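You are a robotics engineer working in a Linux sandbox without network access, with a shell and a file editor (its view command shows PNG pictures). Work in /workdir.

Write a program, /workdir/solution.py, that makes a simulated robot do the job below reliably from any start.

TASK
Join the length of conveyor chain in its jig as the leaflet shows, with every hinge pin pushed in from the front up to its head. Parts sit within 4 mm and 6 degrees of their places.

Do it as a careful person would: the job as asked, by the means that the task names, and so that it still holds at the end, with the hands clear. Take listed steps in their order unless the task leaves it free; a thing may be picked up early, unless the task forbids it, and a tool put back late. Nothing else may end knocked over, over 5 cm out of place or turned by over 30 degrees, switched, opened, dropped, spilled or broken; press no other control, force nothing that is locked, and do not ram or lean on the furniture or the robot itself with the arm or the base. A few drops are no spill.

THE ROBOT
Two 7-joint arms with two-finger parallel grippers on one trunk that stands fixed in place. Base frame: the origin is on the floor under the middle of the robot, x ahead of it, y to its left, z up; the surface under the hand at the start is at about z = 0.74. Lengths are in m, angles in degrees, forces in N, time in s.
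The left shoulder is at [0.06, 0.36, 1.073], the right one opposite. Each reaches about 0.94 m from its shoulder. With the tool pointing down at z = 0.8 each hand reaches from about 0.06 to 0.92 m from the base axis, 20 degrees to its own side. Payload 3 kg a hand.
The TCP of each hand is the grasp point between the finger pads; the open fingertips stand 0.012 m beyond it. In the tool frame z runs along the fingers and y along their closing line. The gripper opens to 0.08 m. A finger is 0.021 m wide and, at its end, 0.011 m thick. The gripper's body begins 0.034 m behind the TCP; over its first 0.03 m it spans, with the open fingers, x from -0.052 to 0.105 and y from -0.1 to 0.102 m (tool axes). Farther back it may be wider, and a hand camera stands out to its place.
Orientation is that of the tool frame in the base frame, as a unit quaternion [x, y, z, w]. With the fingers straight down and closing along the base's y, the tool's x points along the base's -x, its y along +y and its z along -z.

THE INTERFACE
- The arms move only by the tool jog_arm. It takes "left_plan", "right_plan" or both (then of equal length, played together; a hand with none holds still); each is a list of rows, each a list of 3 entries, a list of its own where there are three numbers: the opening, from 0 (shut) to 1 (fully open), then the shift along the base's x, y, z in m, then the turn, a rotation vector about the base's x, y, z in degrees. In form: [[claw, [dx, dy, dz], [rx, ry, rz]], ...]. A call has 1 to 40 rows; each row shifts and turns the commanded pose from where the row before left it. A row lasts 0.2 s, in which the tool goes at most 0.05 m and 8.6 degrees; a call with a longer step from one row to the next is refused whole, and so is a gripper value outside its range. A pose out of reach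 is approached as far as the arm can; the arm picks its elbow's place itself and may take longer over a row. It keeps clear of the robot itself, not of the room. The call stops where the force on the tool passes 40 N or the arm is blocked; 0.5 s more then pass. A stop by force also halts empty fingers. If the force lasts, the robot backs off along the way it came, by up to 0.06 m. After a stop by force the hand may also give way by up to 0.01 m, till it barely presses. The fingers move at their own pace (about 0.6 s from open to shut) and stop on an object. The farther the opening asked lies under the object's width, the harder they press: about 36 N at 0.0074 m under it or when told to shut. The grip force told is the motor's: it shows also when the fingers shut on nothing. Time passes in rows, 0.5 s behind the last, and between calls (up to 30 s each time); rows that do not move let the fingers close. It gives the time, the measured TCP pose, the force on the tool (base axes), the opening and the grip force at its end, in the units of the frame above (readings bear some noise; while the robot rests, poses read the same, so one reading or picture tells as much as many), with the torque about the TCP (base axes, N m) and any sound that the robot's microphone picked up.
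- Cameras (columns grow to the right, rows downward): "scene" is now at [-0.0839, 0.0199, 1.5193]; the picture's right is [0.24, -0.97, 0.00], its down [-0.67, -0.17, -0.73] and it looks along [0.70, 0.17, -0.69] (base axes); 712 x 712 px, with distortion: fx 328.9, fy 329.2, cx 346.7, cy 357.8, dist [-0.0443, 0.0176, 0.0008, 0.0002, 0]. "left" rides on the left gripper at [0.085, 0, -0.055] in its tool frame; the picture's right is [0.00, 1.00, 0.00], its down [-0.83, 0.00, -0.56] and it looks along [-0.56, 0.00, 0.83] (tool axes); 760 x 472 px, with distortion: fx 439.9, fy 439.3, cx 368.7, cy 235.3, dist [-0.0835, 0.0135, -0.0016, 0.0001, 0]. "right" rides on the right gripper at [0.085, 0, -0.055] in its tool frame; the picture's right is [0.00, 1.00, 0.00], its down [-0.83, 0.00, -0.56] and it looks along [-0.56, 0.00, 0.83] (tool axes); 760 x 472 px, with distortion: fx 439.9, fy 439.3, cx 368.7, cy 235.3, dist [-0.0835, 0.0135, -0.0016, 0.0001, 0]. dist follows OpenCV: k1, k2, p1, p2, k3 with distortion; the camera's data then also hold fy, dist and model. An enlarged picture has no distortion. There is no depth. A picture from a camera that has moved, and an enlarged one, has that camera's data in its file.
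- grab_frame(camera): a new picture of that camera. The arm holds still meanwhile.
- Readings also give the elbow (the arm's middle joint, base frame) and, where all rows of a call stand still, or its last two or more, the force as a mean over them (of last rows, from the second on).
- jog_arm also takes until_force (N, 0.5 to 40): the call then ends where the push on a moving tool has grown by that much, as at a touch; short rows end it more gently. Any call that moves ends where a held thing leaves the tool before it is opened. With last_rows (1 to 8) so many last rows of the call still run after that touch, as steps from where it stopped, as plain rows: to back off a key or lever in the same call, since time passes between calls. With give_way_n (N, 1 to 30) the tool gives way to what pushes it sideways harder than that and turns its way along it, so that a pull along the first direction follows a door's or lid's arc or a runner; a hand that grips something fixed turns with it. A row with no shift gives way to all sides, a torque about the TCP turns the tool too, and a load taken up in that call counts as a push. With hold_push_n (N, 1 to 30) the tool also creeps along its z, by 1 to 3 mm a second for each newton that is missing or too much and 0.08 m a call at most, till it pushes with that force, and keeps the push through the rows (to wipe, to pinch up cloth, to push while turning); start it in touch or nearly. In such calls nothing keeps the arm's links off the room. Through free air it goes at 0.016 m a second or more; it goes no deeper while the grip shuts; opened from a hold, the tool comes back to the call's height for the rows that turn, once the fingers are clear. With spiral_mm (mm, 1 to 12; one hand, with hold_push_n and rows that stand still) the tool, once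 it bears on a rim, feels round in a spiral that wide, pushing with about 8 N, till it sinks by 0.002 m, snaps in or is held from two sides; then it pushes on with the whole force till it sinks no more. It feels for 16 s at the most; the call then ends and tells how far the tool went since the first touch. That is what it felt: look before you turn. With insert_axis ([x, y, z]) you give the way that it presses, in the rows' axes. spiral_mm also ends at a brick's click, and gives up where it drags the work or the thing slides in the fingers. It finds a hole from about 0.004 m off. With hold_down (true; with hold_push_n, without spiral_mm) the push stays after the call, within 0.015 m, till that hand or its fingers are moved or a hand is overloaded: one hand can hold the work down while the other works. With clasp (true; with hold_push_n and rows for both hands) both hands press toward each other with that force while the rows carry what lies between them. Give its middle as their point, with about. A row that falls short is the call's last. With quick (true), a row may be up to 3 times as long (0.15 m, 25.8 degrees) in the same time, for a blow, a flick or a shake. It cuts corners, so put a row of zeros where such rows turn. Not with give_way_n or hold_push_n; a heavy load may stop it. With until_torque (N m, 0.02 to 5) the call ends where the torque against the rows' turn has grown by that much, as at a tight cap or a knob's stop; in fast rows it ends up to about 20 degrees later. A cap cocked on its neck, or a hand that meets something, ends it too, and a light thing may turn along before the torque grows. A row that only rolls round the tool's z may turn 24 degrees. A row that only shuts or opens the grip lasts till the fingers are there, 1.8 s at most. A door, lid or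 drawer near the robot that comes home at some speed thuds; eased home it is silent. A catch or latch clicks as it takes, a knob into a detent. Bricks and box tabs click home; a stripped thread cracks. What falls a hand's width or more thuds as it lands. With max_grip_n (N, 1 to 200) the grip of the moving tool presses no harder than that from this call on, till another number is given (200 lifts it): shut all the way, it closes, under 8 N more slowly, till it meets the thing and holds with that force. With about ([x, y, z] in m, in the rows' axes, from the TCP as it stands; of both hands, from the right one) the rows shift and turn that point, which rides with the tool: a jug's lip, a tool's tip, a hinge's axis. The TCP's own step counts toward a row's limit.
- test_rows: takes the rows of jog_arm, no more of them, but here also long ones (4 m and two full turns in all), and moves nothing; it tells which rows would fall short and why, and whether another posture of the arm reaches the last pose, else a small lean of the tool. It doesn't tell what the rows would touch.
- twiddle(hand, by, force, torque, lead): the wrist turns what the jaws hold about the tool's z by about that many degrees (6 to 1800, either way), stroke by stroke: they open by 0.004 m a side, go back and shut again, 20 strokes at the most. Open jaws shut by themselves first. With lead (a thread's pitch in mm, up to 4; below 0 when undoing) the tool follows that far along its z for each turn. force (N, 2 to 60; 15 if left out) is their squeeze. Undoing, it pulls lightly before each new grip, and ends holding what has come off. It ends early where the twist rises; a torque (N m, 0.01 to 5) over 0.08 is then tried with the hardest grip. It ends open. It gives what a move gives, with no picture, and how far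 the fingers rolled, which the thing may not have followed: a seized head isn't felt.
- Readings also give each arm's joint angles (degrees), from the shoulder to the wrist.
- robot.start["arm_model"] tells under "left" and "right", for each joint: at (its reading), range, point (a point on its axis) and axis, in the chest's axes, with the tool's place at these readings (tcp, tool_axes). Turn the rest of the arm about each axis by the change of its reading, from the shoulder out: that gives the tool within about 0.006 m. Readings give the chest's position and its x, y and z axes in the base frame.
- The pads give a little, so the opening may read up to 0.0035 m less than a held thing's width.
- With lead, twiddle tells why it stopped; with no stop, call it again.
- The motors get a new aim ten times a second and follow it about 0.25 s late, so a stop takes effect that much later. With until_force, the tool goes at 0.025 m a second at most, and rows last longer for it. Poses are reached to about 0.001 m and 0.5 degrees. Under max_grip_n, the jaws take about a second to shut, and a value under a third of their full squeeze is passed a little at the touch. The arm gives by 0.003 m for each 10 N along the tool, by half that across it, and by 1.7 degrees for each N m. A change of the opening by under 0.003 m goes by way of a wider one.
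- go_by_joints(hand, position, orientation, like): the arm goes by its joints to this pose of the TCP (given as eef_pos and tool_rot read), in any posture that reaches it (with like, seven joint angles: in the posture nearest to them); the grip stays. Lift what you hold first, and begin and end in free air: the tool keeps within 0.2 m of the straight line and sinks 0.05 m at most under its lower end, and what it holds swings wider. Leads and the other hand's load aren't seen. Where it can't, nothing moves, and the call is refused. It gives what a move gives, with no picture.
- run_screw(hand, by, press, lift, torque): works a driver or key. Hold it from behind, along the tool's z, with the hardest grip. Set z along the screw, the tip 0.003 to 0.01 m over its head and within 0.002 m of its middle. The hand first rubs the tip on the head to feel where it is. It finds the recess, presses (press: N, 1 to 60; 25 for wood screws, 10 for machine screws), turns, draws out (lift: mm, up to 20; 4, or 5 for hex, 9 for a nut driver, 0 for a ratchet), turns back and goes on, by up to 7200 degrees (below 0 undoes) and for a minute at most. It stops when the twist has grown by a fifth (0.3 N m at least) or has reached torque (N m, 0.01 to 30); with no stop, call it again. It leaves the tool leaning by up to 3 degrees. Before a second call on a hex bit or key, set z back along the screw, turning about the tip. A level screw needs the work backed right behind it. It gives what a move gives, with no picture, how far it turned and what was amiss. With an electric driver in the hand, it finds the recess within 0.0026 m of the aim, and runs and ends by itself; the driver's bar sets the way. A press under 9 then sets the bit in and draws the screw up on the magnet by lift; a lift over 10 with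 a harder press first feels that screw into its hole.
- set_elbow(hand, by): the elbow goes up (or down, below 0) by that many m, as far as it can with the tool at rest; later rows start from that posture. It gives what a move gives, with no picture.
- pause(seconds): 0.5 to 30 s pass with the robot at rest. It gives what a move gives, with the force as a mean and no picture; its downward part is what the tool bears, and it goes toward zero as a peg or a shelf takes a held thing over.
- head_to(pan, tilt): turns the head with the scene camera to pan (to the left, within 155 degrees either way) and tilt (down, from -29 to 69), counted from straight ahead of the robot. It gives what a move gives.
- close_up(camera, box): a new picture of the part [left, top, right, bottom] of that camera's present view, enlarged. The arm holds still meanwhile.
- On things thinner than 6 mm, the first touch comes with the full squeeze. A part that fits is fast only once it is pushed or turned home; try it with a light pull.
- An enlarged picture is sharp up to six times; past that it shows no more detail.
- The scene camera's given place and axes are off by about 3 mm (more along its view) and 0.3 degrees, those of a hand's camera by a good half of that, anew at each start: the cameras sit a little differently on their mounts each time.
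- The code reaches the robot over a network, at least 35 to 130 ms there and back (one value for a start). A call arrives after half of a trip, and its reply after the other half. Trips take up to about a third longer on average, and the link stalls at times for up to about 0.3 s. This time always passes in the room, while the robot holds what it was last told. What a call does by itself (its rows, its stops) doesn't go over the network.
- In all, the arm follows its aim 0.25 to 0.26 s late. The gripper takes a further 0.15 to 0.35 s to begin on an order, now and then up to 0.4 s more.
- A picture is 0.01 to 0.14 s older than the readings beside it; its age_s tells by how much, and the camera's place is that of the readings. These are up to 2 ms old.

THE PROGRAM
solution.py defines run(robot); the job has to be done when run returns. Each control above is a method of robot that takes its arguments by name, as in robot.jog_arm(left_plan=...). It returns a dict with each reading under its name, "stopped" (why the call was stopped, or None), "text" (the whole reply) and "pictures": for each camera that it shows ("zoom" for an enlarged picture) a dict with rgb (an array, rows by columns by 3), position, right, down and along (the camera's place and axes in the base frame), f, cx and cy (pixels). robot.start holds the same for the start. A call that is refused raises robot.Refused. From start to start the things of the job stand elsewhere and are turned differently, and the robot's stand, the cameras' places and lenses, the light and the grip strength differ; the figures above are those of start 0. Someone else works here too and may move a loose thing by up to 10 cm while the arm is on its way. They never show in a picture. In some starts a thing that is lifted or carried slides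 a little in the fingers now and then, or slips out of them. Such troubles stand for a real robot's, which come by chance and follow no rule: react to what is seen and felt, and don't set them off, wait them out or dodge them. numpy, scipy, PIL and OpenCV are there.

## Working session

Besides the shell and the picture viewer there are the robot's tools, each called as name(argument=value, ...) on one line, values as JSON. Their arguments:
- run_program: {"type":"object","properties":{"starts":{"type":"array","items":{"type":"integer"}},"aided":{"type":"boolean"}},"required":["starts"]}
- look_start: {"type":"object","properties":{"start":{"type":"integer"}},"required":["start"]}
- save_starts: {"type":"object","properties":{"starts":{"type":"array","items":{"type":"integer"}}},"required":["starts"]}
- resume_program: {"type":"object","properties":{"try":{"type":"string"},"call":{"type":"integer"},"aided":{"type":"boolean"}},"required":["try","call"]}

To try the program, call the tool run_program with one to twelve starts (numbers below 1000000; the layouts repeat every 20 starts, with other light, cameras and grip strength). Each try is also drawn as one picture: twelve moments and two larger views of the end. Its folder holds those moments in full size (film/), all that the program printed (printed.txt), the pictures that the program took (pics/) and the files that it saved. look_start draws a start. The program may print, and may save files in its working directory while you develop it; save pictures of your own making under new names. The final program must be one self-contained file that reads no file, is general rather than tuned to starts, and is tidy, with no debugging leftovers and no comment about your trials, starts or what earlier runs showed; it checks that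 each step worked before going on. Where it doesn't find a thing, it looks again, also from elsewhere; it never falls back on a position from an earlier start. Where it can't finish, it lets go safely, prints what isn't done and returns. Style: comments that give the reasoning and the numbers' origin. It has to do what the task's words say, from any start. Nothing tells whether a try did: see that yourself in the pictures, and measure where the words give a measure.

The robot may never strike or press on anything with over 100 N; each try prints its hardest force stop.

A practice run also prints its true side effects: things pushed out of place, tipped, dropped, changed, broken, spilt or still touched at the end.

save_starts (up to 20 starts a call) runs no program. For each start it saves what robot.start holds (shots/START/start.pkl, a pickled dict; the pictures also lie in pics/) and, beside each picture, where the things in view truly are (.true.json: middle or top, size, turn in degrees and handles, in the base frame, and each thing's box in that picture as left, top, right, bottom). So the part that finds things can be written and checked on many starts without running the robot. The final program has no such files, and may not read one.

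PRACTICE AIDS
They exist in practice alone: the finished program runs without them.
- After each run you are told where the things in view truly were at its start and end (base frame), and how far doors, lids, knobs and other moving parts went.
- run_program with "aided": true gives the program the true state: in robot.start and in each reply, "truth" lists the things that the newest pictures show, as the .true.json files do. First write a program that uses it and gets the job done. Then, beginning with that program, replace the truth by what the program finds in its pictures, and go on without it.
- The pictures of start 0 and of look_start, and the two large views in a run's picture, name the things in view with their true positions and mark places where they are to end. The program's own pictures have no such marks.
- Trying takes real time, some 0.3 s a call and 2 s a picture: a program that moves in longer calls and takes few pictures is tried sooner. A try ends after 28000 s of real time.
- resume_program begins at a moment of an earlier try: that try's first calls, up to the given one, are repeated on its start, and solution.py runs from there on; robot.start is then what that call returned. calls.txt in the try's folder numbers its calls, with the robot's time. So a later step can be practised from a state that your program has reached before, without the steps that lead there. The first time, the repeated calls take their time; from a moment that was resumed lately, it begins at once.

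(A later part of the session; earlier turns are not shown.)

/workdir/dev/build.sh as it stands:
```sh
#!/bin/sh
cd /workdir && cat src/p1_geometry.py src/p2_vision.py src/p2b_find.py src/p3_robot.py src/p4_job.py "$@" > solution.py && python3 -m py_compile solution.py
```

```bash
cd /workdir && cat src/p2_vision.py src/p2b_find.py
```

```text
# ------------------------------------------------------------------------------------------------
# Pictures: the outline of a part's model is laid on the edges that a picture shows
# ------------------------------------------------------------------------------------------------

def camera_pose(picture):
    u, _, v = np.linalg.svd(np.array([picture['right'], picture['down'], picture['along']]).T)
    return pose(np.array(picture['position']) * 1000, u @ v)


class View:
    """An undistorted picture, its camera's pose and the things known to stand in its way."""

    def __init__(self, picture, T, blockers=()):
        self.pose, self.blockers = T, list(blockers)
        self.focus, self.centre = picture['f'], np.array([picture['cx'], picture['cy']])
        self.size = np.array(picture['rgb'].shape[1::-1])
        self.rgb = cv2.GaussianBlur(picture['rgb'].astype(np.float32), (0, 0), 0.8)
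        # Table, bed and plain links are all grey, so the median pixel shows the colour cast.
        sample = self.rgb[::6, ::6].reshape(-1, 3) + 1
        self.rgb /= np.median(sample / sample.mean(1, keepdims=True), axis=0)
        self.rgb *= 150 / max(np.percentile(sample.mean(1), 85), 30)
        self.planes = {}

    def plane(self, colour):
        """One grey-scale picture in which things of that colour are bright."""
        if colour not in self.planes:
            weights = {'white': (1 / 3,) * 3, 'black': (-1 / 3,) * 3, 'yellow': (0.5, 0.5, -1),
                       'red': (1, -0.5, -0.5), 'blue': (-0.5, -0.5, 1)}[colour]
            self.planes[colour] = self.rgb @ np.array(weights, np.float32)
        return self.planes[colour]

    def project(self, points):
        q = (points - self.pose[:3, 3]) @ self.pose[:3, :3]
        return self.centre + self.focus * q[..., :2] / np.maximum(q[..., 2:], 1)

    def inside(self, pixels, margin=2):
        return ((pixels > margin) & (pixels < self.size - 1 - margin)).all(-1)

    def at_height(self, pixels, z):
        """Where the rays through these pixels cross a level plane."""
        flat = (np.asarray(pixels, float) - self.centre) / self.focus
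        rays = np.concatenate([flat, np.ones_like(flat[..., :1])], -1) @ self.pose[:3, :3].T
        return self.pose[:3, 3] + rays * ((z - self.pose[2, 3]) / np.minimum(rays[..., 2:], -1e-3))

    def sample(self, image, pixels):
        grid = pixels.reshape(len(pixels), -1, 2).astype(np.float32)
        values = cv2.remap(image, grid[..., 0], grid[..., 1], cv2.INTER_LINEAR, borderMode=cv2.BORDER_REPLICATE)
        return values.reshape(pixels.shape[:-1] + image.shape[2:])

    def hidden(self, points, others=()):
        """Which points (base frame) lie behind a blocker or behind one of the other (pose, solids)."""
        covered = np.zeros(len(points), bool)
        for T, solids in self.blockers + list(others):
            local, eye = apply(inv(T), points), apply(inv(T), self.pose[:3, 3])
            for solid in solids:
                covered |= solid.hides(local, eye)
        return covered


class Edges:
    """For each visible sample of a part's outline, the nearest clear edge within `reach` mm."""

    def __init__(self, view, part, T, reach, others=()):
        self.view = view
        eye = apply(inv(T), view.pose[:3, 3])
        points, along, outward, rim = map(np.concatenate, zip(*[s.outline(eye, 1.5) for s in part.solids]))
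        pixels = view.project(apply(T, points))
        # Just outside a rounded edge, so that a solid doesn't hide its own outline.
        keep = view.inside(pixels) & ~view.hidden(apply(T, points + 0.7 * outward), [(T, part.solids), *others])
        if part.colour in ('yellow', 'red'):        # their inner edges are too faint to trust
            keep &= rim
        points, along, outward, rim, pixels = points[keep], along[keep], outward[keep], rim[keep], pixels[keep]
        self.expected = len(points)
        self.points, self.pixels, self.normals, self.scale = points, pixels, pixels, np.zeros(0)
        if not self.expected:
            return
        tangent = unit(view.project(apply(T, points + 0.1 * along)) - pixels)
        normal = tangent[:, ::-1] * [1, -1]
        normal *= np.where(((view.project(apply(T, points + 0.1 * outward)) - pixels) * normal).sum(1) < 0, -1, 1)[:, None]
        scale = view.focus / norm(eye - points, axis=1)                     # pixels per mm
        span = int(max(2, reach * np.median(scale))) + 1
        steps = np.arange(-span - 2, span + 3)
        grid = (pixels[:, None, None] + steps[:, None, None] * normal[:, None, None]
                + np.array([-2, 0, 2])[:, None] * tangent[:, None, None])
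        fall = self.fall(part.colour, grid)
        if part.colour == 'white':                  # lit or shaded, it may be brighter or darker than the table
            fall = np.abs(fall)
        elif part.colour == 'blue':
            fall = np.where(rim[:, None], np.maximum(fall, 0), 0) + np.abs(self.fall('white', grid)) / 2
        before, middle, after = fall[:, :-2], fall[:, 1:-1], fall[:, 2:]
        strength = np.where((middle >= before) & (middle > after) & (middle > 1.0), middle, 0)
        best = (np.sqrt(strength) * np.exp(-(steps[2:-2] / span) ** 2)).argmax(1)
        before, middle, after, strength = (a[np.arange(len(best)), best] for a in (before, middle, after, strength))
        found = steps[2:-2][best] + 0.5 * (before - after) / np.minimum(before - 2 * middle + after, -1e-6)
        good = strength > 0
        self.points, self.normals, self.scale = points[good], normal[good], scale[good]
        self.pixels = (pixels + found[:, None] * normal)[good]

    def fall(self, colour, grid):
        profile = self.view.sample(self.view.plane(colour), grid).mean(2)
        return (profile[:, :-2] - profile[:, 2:]) / 2

    def misses(self, T):
        """How far (mm) the model's outline lies from each edge."""
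        return ((self.view.project(apply(T, self.points)) - self.pixels) * self.normals).sum(1) / self.scale


def robust_step(misses, x, spread, width):
    """Gauss-Newton on the misses; those beyond `width` count less, and x stays within about `spread`."""
    for _ in range(3):
        r = misses(x)
        slopes = np.array([(misses(x + dx) - r) / 0.01 for dx in 0.01 * np.eye(len(x))]).T
        # An edge is found to 0.1 mm, but neighbouring samples err alike, so each counts as good to 1 mm only.
        weight = 1 / (1 + (r / width) ** 2) ** 2
        x = x - np.linalg.solve(slopes.T @ (slopes * weight[:, None]) + np.diag(1 / spread ** 2),
                                slopes.T @ (weight * r) + x / spread ** 2)
    return x


def fit(view, part, guess, spread, reaches=(3, 2, 1.2, 0.7), others=()):
    """The part's pose near the guess in a view (or in a list of them), and the share of its visible outline that
    lies on an edge. `spread` is how far off the guess may be, along and about the part's own axes."""
    x, spread, views = np.zeros(6), np.array(spread, float), view if isinstance(view, list) else [view]

    def misses(x):
        return np.concatenate([e.misses(guess @ nudge(x)) for e in edges])

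    for reach in reaches:
        for _ in range(3):
            edges = [Edges(view, part, guess @ nudge(x), reach, others) for view in views]
            if any(e.expected < 12 or not len(e.points) for e in edges):
                return guess, 0.0
            before, x = x, robust_step(misses, x, spread, reach / 2.5)
            if norm(x - before) < reach / 4:
                break
    close = np.abs(misses(x)) < np.maximum(0.3, 0.7 / np.concatenate([e.scale for e in edges]))
    return guess @ nudge(x), close.sum() / sum(e.expected for e in edges)


def best_fit(view, part, guesses, spread, reaches=(3, 2, 1.2, 0.7), others=()):
    return max((fit(view, part, guess, spread, reaches, others) for guess in guesses), key=lambda found: found[1])


# ------------------------------------------------------------------------------------------------
# Finding things in a picture of any camera
# ------------------------------------------------------------------------------------------------

class Thing:
    def __init__(self, part, T, match=1.0):
        self.part, self.pose, self.match = part, T, match

    @property
    def middle(self):
        return apply(self.pose, self.part.middle)

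    @property
    def body(self):
        return self.pose, self.part.solids


def blobs(mask, smallest=12):
    """The outlines of the mask's patches."""
    contours = cv2.findContours(mask.astype(np.uint8), cv2.RETR_CCOMP, cv2.CHAIN_APPROX_NONE)[0]
    return [c[:, 0] for c in contours if -cv2.contourArea(c, oriented=True) >= smallest]


def coloured(view, colour, share):
    """Where the colour makes up that share of the brightness; shade doesn't change this much."""
    return view.plane(colour) > share * view.rgb.max(2) + 4


def rectangle(view, outline, z):
    """The level rectangle at height z that looks like the outline: pose (x is the long side), length, width."""
    (x, y), (length, width), angle = cv2.minAreaRect(view.at_height(outline, z)[:, :2].astype(np.float32))
    if width > length:
        length, width, angle = width, length, angle + 90
    return shift(x, y, z) @ turn(z=angle), length, width


def grain(view, point):
    """Millimetres per pixel there."""
    return norm(view.pose[:3, 3] - point) / view.focus


def distinct(things, gap):
    kept = []
    for thing in sorted(things, key=lambda t: -t.match):
        if all(norm(thing.middle - other.middle) > gap for other in kept):
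            kept.append(thing)
    return kept


def find_jig(view, table):
    """The yellow rail and stops. One end is enough, since an arm may hide the other."""
    found = []
    for outline in blobs(coloured(view, 'yellow', 0.22), 40):
        T, length, width = rectangle(view, outline, table + BED_HEIGHT + RAIL_HEIGHT)
        if not (150 < length < 410 and 50 < width < 95 and 200 < norm(T[:2, 3]) < 1200):
            continue
        if T[:2, 1] @ T[:2, 3] < 0:         # the rail is on the side away from the robot
            T = T @ turn(z=180)
        guesses = [T @ shift(x, width / 2 - 12, -RAIL_HEIGHT) for x in (21 - length / 2, length / 2 - 357)]
        found.append(Thing(JIG, *best_fit(view, JIG, guesses, (8, 8, 5, 0.1, 0.1, 3), (10, 6, 3))))
    found = distinct(found, 0)
    return found[0].pose if found and found[0].match > 0.4 else None


def refine(view, part, guesses, others=()):
    """The best fit for a thing that rests on something level, with a search as wide as the view is coarse."""
    blur = grain(view, guesses[0][:3, 3])
    spread = (6, 6, 0.15, 0.15, 0.01, 8) if part is PIN else (6, 6, 1.5, 0.3, 0.3, 8)
    T, _ = best_fit(view, part, guesses, spread, (3 + 2 * blur, 2 + blur), others)
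    return Thing(part, *fit(view, part, T, spread, (1.2 + blur, 0.6 + blur), others))


def find_plain(view, z, wanted):
    """Plain links that lie upright on the height z, by the dark pad inside their white rim."""
    grey = view.plane('white')
    size = int(30 / grain(view, view.at_height(view.size / 2, z))) | 1         # wider than the pad
    darkness = grey / (cv2.morphologyEx(grey, cv2.MORPH_CLOSE, np.ones((size, size), np.uint8)) + 1)
    pads = []
    for level in (0.45, 0.58, 0.7):
        for outline in blobs(darkness < level):
            T, length, width = rectangle(view, outline, z + 16)
            area = cv2.contourArea(view.at_height(outline, z + 16)[:, :2].astype(np.float32))
            if 41 < length < 54 and 13 < width < 23 and area > 0.78 * length * width and wanted(T):
                pads.append(Thing(PLAIN, T @ shift(z=-16), area / length / width))
    return [refine(view, PLAIN, [pad.pose @ turn(z=90), pad.pose @ turn(z=-90)]) for pad in distinct(pads, 20)]


def silhouette(view, part, T, corner, shape):
    image = np.zeros(shape, np.uint8)
    for solid in part.solids:
        hull = cv2.convexHull(((view.project(apply(T, solid.points)) - corner) * 8).astype(np.int32))
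        cv2.fillConvexPoly(image, hull, 1, shift=3)
    return image


def match_silhouette(view, part, outline, z, rests):
    """Tries each way of resting at every heading on the patch. Gives (overlap, pose), the best first."""
    margin = np.ptp(outline, axis=0).max() // 3
    corner = outline.min(0) - margin
    shape = tuple((outline.max(0) + margin - corner)[::-1])
    patch = cv2.fillPoly(np.zeros(shape, np.uint8), [outline - corner], 1)

    def middle(image):
        m = cv2.moments(image, True)
        return view.at_height(corner + np.array([m['m10'], m['m01']]) / max(m['m00'], 1), z + 12) * [1, 1, 0]

    goal, results = middle(patch), []
    for rest, angle in itertools.product(rests, range(0, 360, 10)):
        T = shift(*goal[:2], z) @ turn(z=angle) @ rest
        T = shift(*goal - middle(silhouette(view, part, T, corner, shape))) @ T
        image = silhouette(view, part, T, corner, shape)
        results.append(((image & patch).sum() / (image | patch).sum(), T))
    return sorted(results, key=lambda result: -result[0])


def find_flights(view, z, wanted):
    """Flight links on the height z, by their blue silhouette."""
    found = []
    for outline in blobs(coloured(view, 'blue', 0.25), 60):
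        T, length, width = rectangle(view, outline, z + 12)
        if 45 < length < 125 and 30 < width < 90 and wanted(T):
            results = match_silhouette(view, FLIGHT, outline, z, [np.eye(4)])
            if results[0][0] > 0.72:
                # The flight hides one end, so the silhouette alone may have the link the wrong way round.
                found.append(refine(view, FLIGHT, [T @ turn(z=angle) for _, T in results[:3] for angle in (0, 180)]))
    return found


def find_pins(view, z, droop, wanted):
    """Pins whose head's middle is at the height z, with the tip that many degrees lower."""
    found = []
    for outline in blobs(coloured(view, 'red', 0.3)):
        T, length, width = rectangle(view, outline, z)
        if 55 < length < 80 and 7 < width < 21 and wanted(T):
            # The enclosing rectangle leans on one side of the head, so take the patch's own axis.
            points = view.at_height(outline, z)
            T = shift(*T[:3, 3]) @ turn(z=heading(np.linalg.svd(points - points.mean(0), full_matrices=False)[2][0]))
            heads = [T @ turn(z=angle) @ shift(y=(HEAD_LENGTH - PIN_LENGTH) / 2) for angle in (90, -90)]
            found.append(refine(view, PIN, [head @ turn(x=-droop) for head in heads]))
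    return found


def new_edges(view, colour, known, scale):
    """For six directions, how clear an edge (0 to 3) runs within a pixel of each pixel of the picture shrunk by
    `scale`. The outlines of the known (pose, solids) are left out."""
    image, eye = cv2.GaussianBlur(view.plane(colour), (0, 0), 0.3 / scale), view.pose[:3, 3]
    gx, gy = (cv2.Sobel(image, cv2.CV_32F, *order) / 8 / scale for order in ((1, 0), (0, 1)))
    free = np.ones(image.shape, np.uint8)
    for T, solids in known:
        points = apply(T, np.concatenate([solid.outline(apply(inv(T), eye), 1.0)[0] for solid in solids]))
        for pixel in view.project(points[~view.hidden(points + 2 * unit(eye - points), known)]):
            cv2.circle(free, pixel.clip(-99, 9999).round().astype(int).tolist(), int(1.2 / scale), 0, -1)
    maps = []
    for angle in np.radians(np.arange(0, 180, 30)):
        across, along = gx * np.cos(angle) + gy * np.sin(angle), gy * np.cos(angle) - gx * np.sin(angle)
        clear = np.clip(0.6 * np.abs(across) - 0.9 * np.abs(along) - 0.9, 0, 3) * free     # the table's grain stays at 0
        wide = cv2.dilate(clear, np.ones((int(2 / scale) | 1,) * 2, np.uint8))
        maps.append(cv2.resize(wide, None, fx=scale, fy=scale, interpolation=cv2.INTER_AREA).round().astype(np.uint8))
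    return maps


def merit(share, samples):
    """Clutter matches about 0.3 of any outline, and a short outline more easily than a long one."""
    return (share - 0.3) * samples ** 0.5


def guess_tumbled(view, part, table, known):
    """Likely poses of a part that lies anyhow. A link's outline, as seen from 80 sides and at 36 turns each,
    is slid over the picture; a pin's colour gives it away, all but its height."""
    if part is PIN:
        return [t.pose for z in range(5, 60, 6) for t in find_pins(view, table + z, 0, lambda T: True)]
    heights = table + 15, table + 48
    scale = grain(view, view.at_height(view.centre, heights[0])) / 2        # to 2 mm a pixel
    maps = [np.pad(edges, 40) for edges in new_edges(view, part.colour, known, scale)]
    rows, columns = np.array(maps[0].shape) - 80
    guesses = []
    for k, z in itertools.product(range(80), heights):      # the golden angle spreads the sides evenly
        side = turn(x=np.degrees(np.arccos(1 - (k + 0.5) / 40))) @ turn(z=137.5 * k) @ shift(*-part.middle)
        side = shift(z=view.pose[2, 3] - z) @ side
        eye = inv(side)[:3, 3]
        points, along, outward, _ = map(np.concatenate, zip(*[s.outline(eye, 4.0) for s in part.solids]))
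        shown = np.flatnonzero(~np.any([s.hides(points + 0.7 * outward, eye) for s in part.solids], axis=0))
        some = shown[np.linspace(0, len(shown) - 1, 64).astype(int)]
        starts, ends = (q[:, :2] @ [1, 1j] / q[:, 2] for q in (apply(side, points[some]), apply(side, (points + along)[some])))
        for angle in range(0, 360, 10):
            spots = starts * np.exp(1j * np.radians(angle)) * view.focus * scale + (40.5 + 40.5j)
            directions = np.round((np.angle(ends - starts, deg=True) + angle + 90) / 30).astype(int) % 6
            votes = np.zeros((rows, columns), np.uint8)
            for direction, x, y in zip(directions, spots.real.astype(int), spots.imag.astype(int)):
                votes += maps[direction][y:y + rows, x:x + columns]
            pixel = (np.array(np.unravel_index(votes.argmax(), votes.shape))[::-1] + 0.5) / scale
            ray = unit(np.r_[(pixel - view.centre) / view.focus, 1])
            toward = turn(*np.degrees(np.arccos(ray[2])) * unit(np.cross([0, 0, 1], ray)))
            guesses.append((merit(votes.max() / (3 * 64), len(shown)), view.pose @ toward @ turn(z=angle) @ side))
    return [T for _, T in sorted(guesses, key=lambda guess: -guess[0])[:25]]


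def find_tumbled(views, part, table, known):
    """A part that has fallen and lies anyhow, on the table or on the known bodies. It has to show in all the views."""
    best, score, spread = None, 0, np.array([15, 15, 15, 15, 0.01 if part is PIN else 15, 15])
    for view in views:
        for T in guess_tumbled(view, part, table, known):
            T, match = fit(view, part, T, spread / (5 if part is PIN else 1), (4, 2.5, 1.2))
            if match < 0.45:
                continue
            T = fit(views, part, T, spread, (6, 3, 1.5))[0]
            # The views disagree by about a millimetre, so each may set the part a little differently.
            match = min(fit(view, part, T, spread / 15, (1.5, 0.8))[1] for view in views)
            samples = min(Edges(view, part, T, 1).expected for view in views)
            new = all(norm(offset(P, T)[:3]) > 12 for P, solids in known if solids is part.solids)
            possible = apply(T, part.points)[:, 2].min() > table - 6 and gap([(T, part.solids)], known) > -7
            if new and possible and match > 0.58 and samples > (60 if part is PIN else 150) and merit(match, samples) > score:
                best, score = Thing(part, T, match), merit(match, samples)
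    return best


def find_leaflet(view, jig):
    """The leaflet's stand behind the jig: where the picture's light and dark agree best with the sheet's."""
    strokes = [(shade, np.linspace((a, 0, b), (c, 0, d), int(np.hypot(c - a, d - b) // 16) + 2))
               for shade, lines in ((-1.0, LEAFLET_INK), (1.0, LEAFLET_BLANK)) for a, b, c, d in lines]
    points = apply(turn(x=-LEAFLET_LEAN), np.concatenate([stroke for _, stroke in strokes]))
    shades = np.concatenate([np.full(len(stroke), shade) for shade, stroke in strokes])
    best, score = jig @ shift(JIG_LENGTH / 2, 220, -BED_HEIGHT), 0
    for span, step, turns in ((198, 9, np.arange(-30, 31, 3.0)), (14, 2, np.arange(-3, 3.1, 0.5))):
        smooth = cv2.GaussianBlur(view.plane('white'), (0, 0), (2 + step / 3) / grain(view, best[:3, 3]))
        places = apply(best, list(itertools.product(*[np.arange(-span, span + 1, step)] * 2, [0])))
        tried = []
        for angle in turns:
            axes = (best @ turn(z=angle))[:3, :3]
            grey = view.sample(smooth, view.project(places[:, None] + points @ axes.T))
            scores = unit(grey - grey.mean(1, keepdims=True)) @ unit(shades - shades.mean())
            tried.append((scores.max(), pose(places[scores.argmax()], axes)))
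        score, best = max(tried, key=lambda t: t[0])
    return best if score > 0.6 else None        # 0.9 with the whole sheet in view
```

```bash
cd /workdir && cat dev/dbg.py dev/hooks.py dev/lg.sh dev/t_plan.py dev/t_right.py dev/exp7.py dev/core.py; nproc
```

```text
# ---- development only ----
import pickle, sys, time
np.set_printoptions(precision=2, suppress=True, linewidth=200)
_n = [0]
_log = []
def say(*a):
    with open('log.txt', 'a') as f: print(f'[{_n[0]}]', *a, file=f)
_call = Rig.call
def _logged(self, name, **a):
    try: r = _call(self, name, **a)
    except Trouble as e: say('REFUSED', e); raise
    _n[0] += 1
    if name == 'jog_arm':
        side = 'left' if 'left_plan' in a else 'right'; rows = a[side + '_plan']
        d = np.sum([row[1] for row in rows], 0) * 1000
        say(f"   t{r['clock']:.0f} {side[0]} rows {len(rows)} d{d.round(1)} uf {a.get('until_force')} -> {np.array(r[side + '_eef_pos']) * 1000} F{np.array(r[side + '_force']).round(1)} w{r[side + '_width'] * 1000:.1f} j{np.round(r[side + '_joint angles']).astype(int).tolist()}", ('STOP ' + r['stopped'][:90]) if r['stopped'] else '', r.get('sound') or '')
    if name == 'go_by_joints':
        side = a['hand']; say(f"   t{r['clock']:.0f} {side[0]} SWING -> {np.array(r[side + '_eef_pos']) * 1000} j{np.round(r[side + '_joint angles']).astype(int).tolist()} like {np.round(a['like']).astype(int).tolist()}", r['stopped'] or '')
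    return r
Rig.call = _logged
_vinit = View.__init__
def _vi(self, picture, *a, **k):
    _vinit(self, picture, *a, **k); self.no = _n[0]; self.picture = picture; self.drawn = None
View.__init__ = _vi
def overlay(view, things, name=None, others=()):
    if view.drawn is None: view.drawn = np.clip(view.rgb[:, :, ::-1] * 1.15, 0, 255).astype(np.uint8).copy()
    im = view.drawn
    for part, T in things:
        e = Edges(view, part, T, 0.7, others)
        if not len(e.points): continue
        m = np.abs(e.misses(T))
        for p, d in zip(view.project(apply(T, e.points)), m):
            cv2.circle(im, tuple((p * 16).astype(int).tolist()), 16, (0, 255, 0) if d < 0.3 else (255, 0, 255), -1, cv2.LINE_AA, 4)
    if name is not None: cv2.imwrite(f'ov_{view.no:03d}{name}.jpg', im)
    return im
def _wrapfit(name):
    inner = globals()[name]
    def outer(view, part, guess, *a, **k):
        T, m = inner(view, part, guess, *a, **k)
        caller = sys._getframe(1).f_code.co_name
        if hasattr(Job, caller):
            g = guess[0] if isinstance(guess, list) else guess
            say(f' {caller} {name} {part.colour} match {m:.2f} off {offset(g, T)}')
            if part.colour != 'black': overlay(view, [(part, T)], '', k.get('others', a[2] if len(a) > 2 else ()))
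        return T, m
    globals()[name] = outer
_wrapfit('fit'); _wrapfit('best_fit')
_cnt = collections.Counter()
def _hook(name, after=None):
    inner = getattr(Job, name)
    def outer(self, *a, **k):
        if after is None: _cnt[name] += 1
        if after is None: say(name.upper(), *[x for x in a if isinstance(x, (int, str))])
        try: r = inner(self, *a, **k)
        except Trouble as e:
            if not hasattr(e, 'told'): e.told = 1; say('TROUBLE in', name, e); print(f'[{_n[0]}]', end=' ')
            raise
        if after: after(self, r, *a)
        return r
    setattr(Job, name, outer)
for _name in ('survey', 'add_link', 'add_pin', 'lay_link', 'thread_pin', 'press_pin', 'seat_pin', 'put_down', 'recover', 'search', 'set_right'): _hook(_name)
def _noted(J, found, view, jig):
    overlay(view, [(t.part, t.pose) for t in found], '')
    say(' noted', [(t.part.colour[0], *t.middle.round().astype(int).tolist(), round(heading(t.pose[:, 0])), round(float(t.match), 2)) for t in found])
_hook('note', _noted)
_hook('calibrate', lambda J, r, arm, g: say(' calibrated', arm.name, 'cam', offset(CAMERA, arm.camera), 'jig', arm.jig[:3, 3], offset(g, arm.jig)))
_plan = lambda J, r, *a: say(' plan', r[0].middle.round(), r[1].name, f'cost {r[2].cost} open {r[2].opening} risk {J.risk(r[1], r[0], r[2]):.1f} reach {r[1].spare_reach(r[0].pose @ r[2].tool):.0f}', None if r[3] is None else r[3][:2, 3].round())
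_hook('plan_link', _plan); _hook('plan_pin', _plan)
_hook('see_held', lambda J, r, *a: say(' held', offset(inv(J.carried.grip.tool), J.carried.pose)))
_hook('see_head', lambda J, r, *a: say(' head', r if r is None else round(r, 2)))
_do = Job.do
def _done(J):
    try: _do(J)
    finally: print('links', len(J.chain), 'pins', len(J.pinned), 't', round(J.rig.readings['clock']), dict(_cnt))
Job.do = _done
_hook('see_link', lambda J, r, arm, view, slot, *a: say(f'   link {slot} at', offset(LINK_PLACES[slot], J.chain[slot])[[0, 1, 2, 5]], '' if r else 'NOT SEEN'))
_hook('see_links', lambda J, *a: say('   gaps', {k: round(float(v), 1) for k, v in J.gaps.items()}))
_ft = find_tumbled
def find_tumbled(views, part, *a):
    t = _ft(views, part, *a)
    say(' tumbled', part.colour, None if t is None else (t.middle.round(), 'z axis', t.pose[:3, 2], round(t.match, 2)))
    if t: overlay(views[0], [(part, t.pose)], '')
    return t
#!/bin/sh
# lg.sh RUN[:START] from to [width]
r=${1%%:*}; s=${1#*:}; [ "$s" = "$1" ] && s='*'
awk -F'[][]' -v a=$2 -v b=$3 '$2>=a && $2<=b' /workdir/runs/$(printf %03d $r)_start$s/log.txt | sed 's/ j\[[^]]*\]//; s/STOP stopped in row \([0-9]*\).*as much as.*/TOUCH \1/; s/ uf None//; s/   */ /g' | cut -c1-${4:-150}
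exec(open('/workdir/dev/core.py').read())
import time
lay=pickle.load(open('/workdir/dev/layouts.pkl','rb'))
class FakeRobot:
    def __init__(s,n): s.start=pickle.load(open(f'/workdir/shots/{n%20}/start.pkl','rb'))
def setup(s):
    jig,lf,tr=lay[s]; J=Job(FakeRobot(s)); J.jig=upright(jig)
    pins=np.array([t['centre'] for t in tr if 'pin' in t['name']])*1000
    # the rack stands at a fixed place from the jig: use it to take out the scene camera's bias
    c=apply(inv(J.jig),pins.mean(0)); C=J.jig@shift(c[0]-RACK[0],c[1]-RACK[1],c[2]+7)@inv(J.jig)
    J.jig=C@J.jig; J.leaflet=C@lf; J.leaflet[2,3]=740
    for t in tr:
        c=np.array(t['centre'])*1000
        if 'link' in t['name']: J.loose.append(Thing(PLAIN if 'plain' in t['name'] else FLIGHT, shift(c[0],c[1],740)@turn(z=t['yaw'])))
        elif 'pin' in t['name']: J.loose.append(Thing(PIN, shift(*c)@turn(z=t['yaw'])@shift(y=-23)))
    J.seen=[t.middle[:2] for t in J.loose]
    pins=[apply(inv(J.jig),t.middle) for t in J.loose if t.part is PIN]
    (left, _, _), (right, _, _), y = np.min(pins, 0), np.max(pins, 0), np.median(pins, 0)[1]
    J.rack=[box((left - 20, max(right, left + 180) + 20), (y - 16, y + 36), (-BED_HEIGHT, -3))]
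    for a in J.arms: a.parked=True; a.jig=J.jig
    return J
RACK=(418.5,90)
if __name__=='__main__':
  for s in [int(a)+20 for a in sys.argv[1:]] or range(20,40):
    t0=time.time(); J=setup(s)
    def use(arm):
        for a in J.arms: a.parked=a is not arm
    out=[]
    try:
      for kind,n in STEPS:
        if kind=='link':
            for _ in range(3):
                thing,arm,grip,spot=J.plan_link([t for t in J.loose if t.part is CHAIN[n]],n); use(arm); r=J.risk(arm,thing,grip); J.loose.remove(thing)
                r=f'!{r:.0f}' if r>0.5 else ''
                if spot is None: out.append(f'{arm.name[0].upper()}{arm.spare_reach(thing.pose@grip.tool):.0f}{r}'); J.chain.append(LINK_PLACES[n]); break
                out.append(f'[{arm.name[0]} c{grip.cost:.1f}{r} r{arm.spare_reach(thing.pose@grip.tool):.0f} {apply(inv(J.jig),thing.middle)[:2].round().astype(int).tolist()}>{apart(spot,thing.pose):.0f}]'); J.loose.append(Thing(thing.part,spot))
        else:
            b=[t for t in J.loose if t.part is FLIGHT and min(J.room(T,17,[t.body]) for T in J.pin_way(n,grips(PIN)[0]))<8]
            if b: out.append('BLOCK')
            t,arm,grip,_=J.plan_pin([t for t in J.loose if t.part is PIN],n); use(arm); r=J.risk(arm,t,grip)
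            out.append('p'+arm.name[0]+(f'{grip.cost}' if grip.cost else '')+(f'!{r:.0f}' if r>0.5 else '')); J.loose.remove(t)
    except Trouble as e: out.append(str(e)+str([(t.middle.round(),round(heading(t.pose[:,0]))) for t in J.loose if t.part is CHAIN[n]]))
    print(s-20,' '.join(out),round(time.time()-t0,1),flush=True)
exec(open('/workdir/dev/t_plan.py').read().split("if __name__")[0])
t0=time.time()
for p in (PLAIN,FLIGHT): print(p.colour,len(righting_grips(p)),collections.Counter(round(g.cost,1) for g in righting_grips(p)),round(time.time()-t0,1))
rng=np.random.default_rng(0)
for s in map(int,sys.argv[1:]):
  for part,name,R in ((PLAIN,'back',turn(y=180)),(PLAIN,'back',turn(y=180)),(PLAIN,'side',turn(x=90)),(FLIGHT,'side',turn(x=-90)),(FLIGHT,'tipped',turn(y=125.7)),(FLIGHT,'tipped',turn(y=-125.7))):
    J=setup(s+20); J.chain=LINK_PLACES[:4]; J.loose=J.loose[4:]
    while True:
        x,y=rng.uniform(30,300),rng.choice([-105,-120,60,90]); T=J.jig@shift(x,y)@turn(z=rng.uniform(0,360))@R
        T=shift(z=740-apply(T,part.points)[:,2].min())@T
        if gap([(T,part.solids)],J.obstacles(J.arms[0]))>3: break
    thing=Thing(part,T); J.loose.append(thing); out=[]; t0=time.time()
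    try:
        for _ in range(4):
            thing,arm,grip,spot=J.plan_link([thing],4); r=J.risk(arm,thing,grip); J.loose.remove(thing)
            lean=lambda T: round(np.degrees(np.arccos(-(T@grip.tool)[2,2])))
            if spot is None: out.append('laid'); break
            out.append(f'[{arm.name[0]} c{grip.cost:.1f} risk {r:.0f} lean {lean(thing.pose)}>{lean(spot)} up {apply(spot,part.points)[:,2].min()-740:.0f} d{apart(spot,thing.pose):.0f}]')
            thing=Thing(part,spot@inv(grip.rest)@grip.ends); J.loose.append(thing)
    except Trouble as e: out.append(str(e))
    print(s,part.colour,name,round(x),y,*out,round(time.time()-t0,1),flush=True)

# ---- experiment: let go of parts over the jig and keep pictures of where they end ----
def run(robot):
    J = Job(robot); J.survey()
    rng = np.random.default_rng(int(abs(J.jig[0, 3] * 1000)) % 100000)
    for kind, n in STEPS[:5]:
        for _ in range(3):
            try:
                J.add_link(n) if kind == 'link' else J.add_pin(n, False); break
            except Trouble as e:
                print(e); J.recover()
    out = []
    xs = list(rng.permutation([30, 120, 215, 310]))
    todo = [t for t in J.loose if t.part is not PIN]
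    for k in range(7):
        try:
            if k < 4:
                part = todo[k].part
                thing = min(J.lying(part), key=lambda t: norm(t.middle - todo[k].middle))
                J.take([thing], lambda things: J.plan_link(things, 4))
                x, y = xs[k] + rng.uniform(-10, 10), rng.choice([rng.uniform(-85, -50), rng.uniform(-50, 0), rng.uniform(0, 35)])
            else:
                part = PIN
                J.take([t for t in J.lying(PIN) if J.ground(t.middle) == 'rack'], lambda things: J.plan_pin(things, 3))
                x, y = (75, 170, 265)[k - 4] + rng.uniform(-20, 20), rng.uniform(-90, 40)
            load = J.carried; arm = load.arm
            for _ in range(50):
                T = J.jig @ shift(x, y, -25) @ turn(z=rng.uniform(0, 360))
                if arm.spare_reach(J.aloft(arm, load.tool(T))) > 20: break
            tool = shift(z=25 * (k > 3)) @ J.aloft(arm, load.tool(T))
            if k: 
                arm.move(shift(z=130) @ arm.aim)
                arm.move(shift(z=60) @ tool)
                arm.move(tool)
            else: J.travel(arm, tool)
            J.let_go(); arm.move(shift(z=70) @ arm.aim); arm.grip(80)
            views = []
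            for dx, dy in ((0, -30), (-40, 40), (50, 10)):
                a = J.look_down(J.jig @ shift(x + dx, y + dy, 240), [arm])
                v = a.look(apply(J.jig @ shift(x, y), corners((-130, 130), (-130, 130), (-30, 20))))
                views.append((v.picture, v.pose, a.pose, round(a.width)))
            out.append(dict(part=part.colour, drop=(x, y), jig=arm.jig, chain=list(J.chain), views=views, truth=J.rig.readings.get('truth'),
                            loose=[(t.part.colour, t.pose) for t in J.loose], leaflet=J.leaflet, table=J.table))
        except Trouble as e:
            print(k, e)
            if J.carried: J.let_go()
    pickle.dump(out, open('drops.pkl', 'wb'))
    for arm in J.arms: J.park(arm)
import sys,glob
exec(''.join(open(f).read() for f in sorted(glob.glob('/workdir/src/p[1-9]*.py')))+open('/workdir/dev/dbg.py').read())
sys.path.insert(0,'/workdir/dev')
from sheet import sheet
def snap(start,n):
    d=pickle.load(open(glob.glob(f'/workdir/runs/00[56]_start{start}/snap{n:03d}.pkl')[0],'rb')); return d
def truth(start):
    out=[]
    import json
    seen=[]
    for n in range(1,7):
        for t in snap(start,n)['truth'] or []:
            k=(t['name'],tuple(t['centre']))
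            if k not in seen: seen.append(k); out.append(t)
    return out
import json,os
def rundir(run):
    r=str(run).split(':'); return glob.glob(f'/workdir/runs/{int(r[0]):03d}_start'+(r[1] if len(r)>1 else '*'))[0]
def pic(run,call):
    d=rundir(run)
    calls=[int(l.split()[0]) for l in open(d+'/calls.txt') if 'close_up' in l]
    zoom=sorted(glob.glob(d+'/pics/*_zoom.png'),key=lambda f:int(os.path.basename(f).split('_')[0]))
    f=dict(zip(calls[::-1],zoom[::-1]))[call]
    p=json.load(open(f[:-3]+'json')); p['rgb']=cv2.imread(f)[:,:,::-1]; return p
def show(ims,cols=2,scale=1.0): sheet(ims,cols,'/workdir/dev/a.png',scale)
if os.path.exists('/workdir/dev/a.png'): os.remove('/workdir/dev/a.png')
def hand(run,call,cam=(0,0,0,0,0,0),width=80):
    p=pic(run,call); tool=camera_pose(p)@inv(CAMERA)
    return View(p,tool@CAMERA@nudge(cam),[(tool,fingers(width,1.5))]),tool
2
```

View /workdir/start0/pics/000_scene.png

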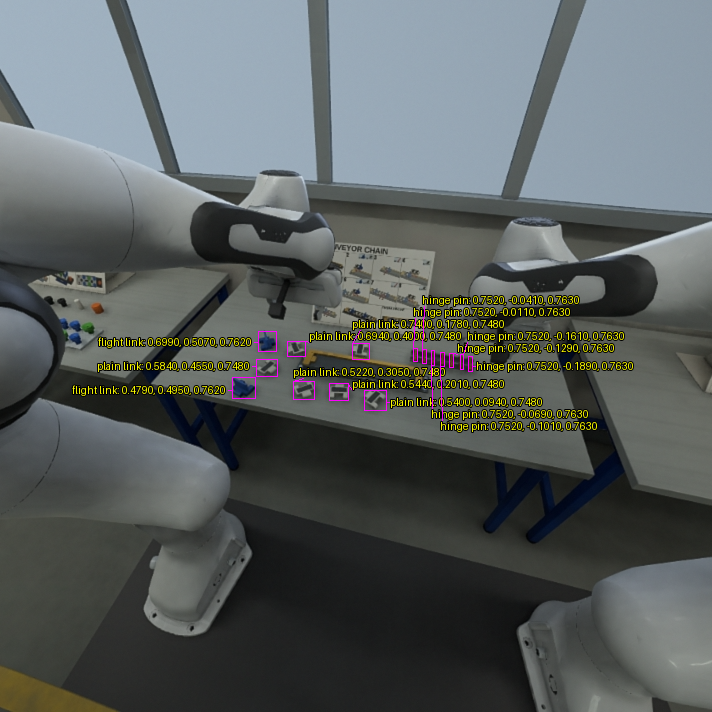

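```bash
cd /workdir && dev/build.sh dev/dbg.py dev/hooks.py && (python3 dev/t_plan.py 0 1 2 3 4 5 6 7 8 9 > /tmp/a.txt & python3 dev/t_plan.py 10 11 12 13 14 15 16 17 18 19 > /tmp/b.txt; wait; cat /tmp/a.txt /tmp/b.txt)
```

```text
0 L326 L350 pl1.2 L245 L261 pl1.2 pr R56 L140 pr pr [l c0.0 r93 [140, 77]>35] L85 [l c12.0 r163 [-81, 30]>35] L188 pr pr 2.1
1 L170 L284 pr R64 L89 pr!3 pr L199 L200 pr!3 pr L221 [l c15.0!1 r32 [125, 82]>50] R34 pr!3 pr 2.4
2 L294 L121 pl L317 L403 pl1.2!3 pr R162 [l c12.0 r334 [-28, -95]>37] L360 pr!3 pr L114 L28 pr!3 pr 1.9
3 L259 L39 pr R340 L140 pr!3 pr L72 [l c0.0 r368 [-243, -133]>44] L363 pr!3 pr L31 [r c0.0 r175 [60, -145]>44] R190 pr!3 pr 1.7
4 R112 R53 pr R113 R206 pr!3 pr R267 [l c0.0 r300 [-159, -66]>35] L301 pr!3 pr L192 L148 pr!3 pr 1.5
5 L351 L142 pr L234 [l c0.0 r367 [-153, -132]>42] L337 pr!3 pr [r c0.0 r222 [160, -164]>42] L262 L89!4 pr!3 pr [l c15.0 r126 [54, 49]>52] L123 [l c18.0!2 r79 [-124, 218]>43] L68 pr!3 pr 4.5
6 L330 L200 pr R62 L266 pr pr [l c0.0 r154 [-108, 123]>33] L145 L284 pr pr [r c12.0 r75 [87, 111]>38] R105 [l c13.0 r134 [-71, 214]>39] L97 pr pr 2.8
7 L252 L83 pl2.2 L251 L262 pr2.2!2 pr1.2 L47 [l c14.0 r28 [-80, 176]>59] L20 pr!3 pr [r c0.0 r104 [144, -157]>31] R120 [l c12.0!7 r26 [200, 54]>181] R102 pr1.2!3 pr 3.6
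8 L298 L381 pl L294 L441 pl pl L465 [l c0.0 r116 [-89, 228]>55] L167 pr pr L277 L134 pr pr 1.9
9 L390 L332 pl L417 L216 pl pl L149 [l c0.0!2 r174 [37, 109]>36] L203 pr pr R229 [r c12.0 r83 [210, 82]>36] R64 pr pr 3.4
10 L433 L183 pr R93 R330 pr pr L310 L151 pr pr L237 L51 pr pr 1.9
11 L335 L321 pl2.2 L255 L245 pr pr R237 L73 pr pr L38 [l c0.0 r214 [-204, -29]>36] L239 pr pr 1.6
12 R364 R227 pr R125 R14 pr pr [r c12.0 r158 [19, 82]>206] R263 R68 pr pr [r c12.0 r211 [132, 80]>206] R386 [r c25.0 r19 [-211, 154]>81] R24 pr!2 pr 6.3
13 L372 [l c0.0 r246 [-115, 43]>46] L287 pl L275 L373 pl1.2!3 pr L418 [l c15.0 r89 [-63, 282]>114] L108 pr!3 pr L211 [l c12.0 r128 [222, 59]>41] L91 pr!3 pr 2.9
14 L357 L38 pl L418 L88 pl1.2 pr R122 [l c0.0 r331 [-178, -43]>34] L315 pr pr [l c0.0 r448 [-177, -167]>32] L433 [l c12.0 r107 [24, 166]>49] L141 pr pr 2.2
15 L354 L254 pr L296 L89 pr!3 pr L45 [l c12.0 r32 [197, 151]>51] L17 pr!3 pr L37 [l c12.0 r212 [222, -143]>54] L181 pr!3 pr 2.0
16 L39 L307 pr L315 L136 pr!3 pr L273 L80 pr!3 pr [l c11.0 r295 [30, -119]>46] L269 [l c13.0 r19 [-115, 241]>77] L17 pr!3 pr 1.7
17 L397 L221 pr R273 R69 pr pr L415 L426 pr pr L204 [l c15.0 r86 [199, 51]>56] L71 pr pr 3.6
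18 L360 L191 pr R339 R160 pr pr L295 L59 pr pr L259 [l c12.0 r304 [67, -85]>51] L285 pr pr 3.6
19 L247 L117 pr R282 R62 pr pr L17 L327 pr pr [l c0.0 r219 [-235, -36]>37] L214 [l c0.0 r87 [-241, 100]>30] L114 pr pr 1.5
```

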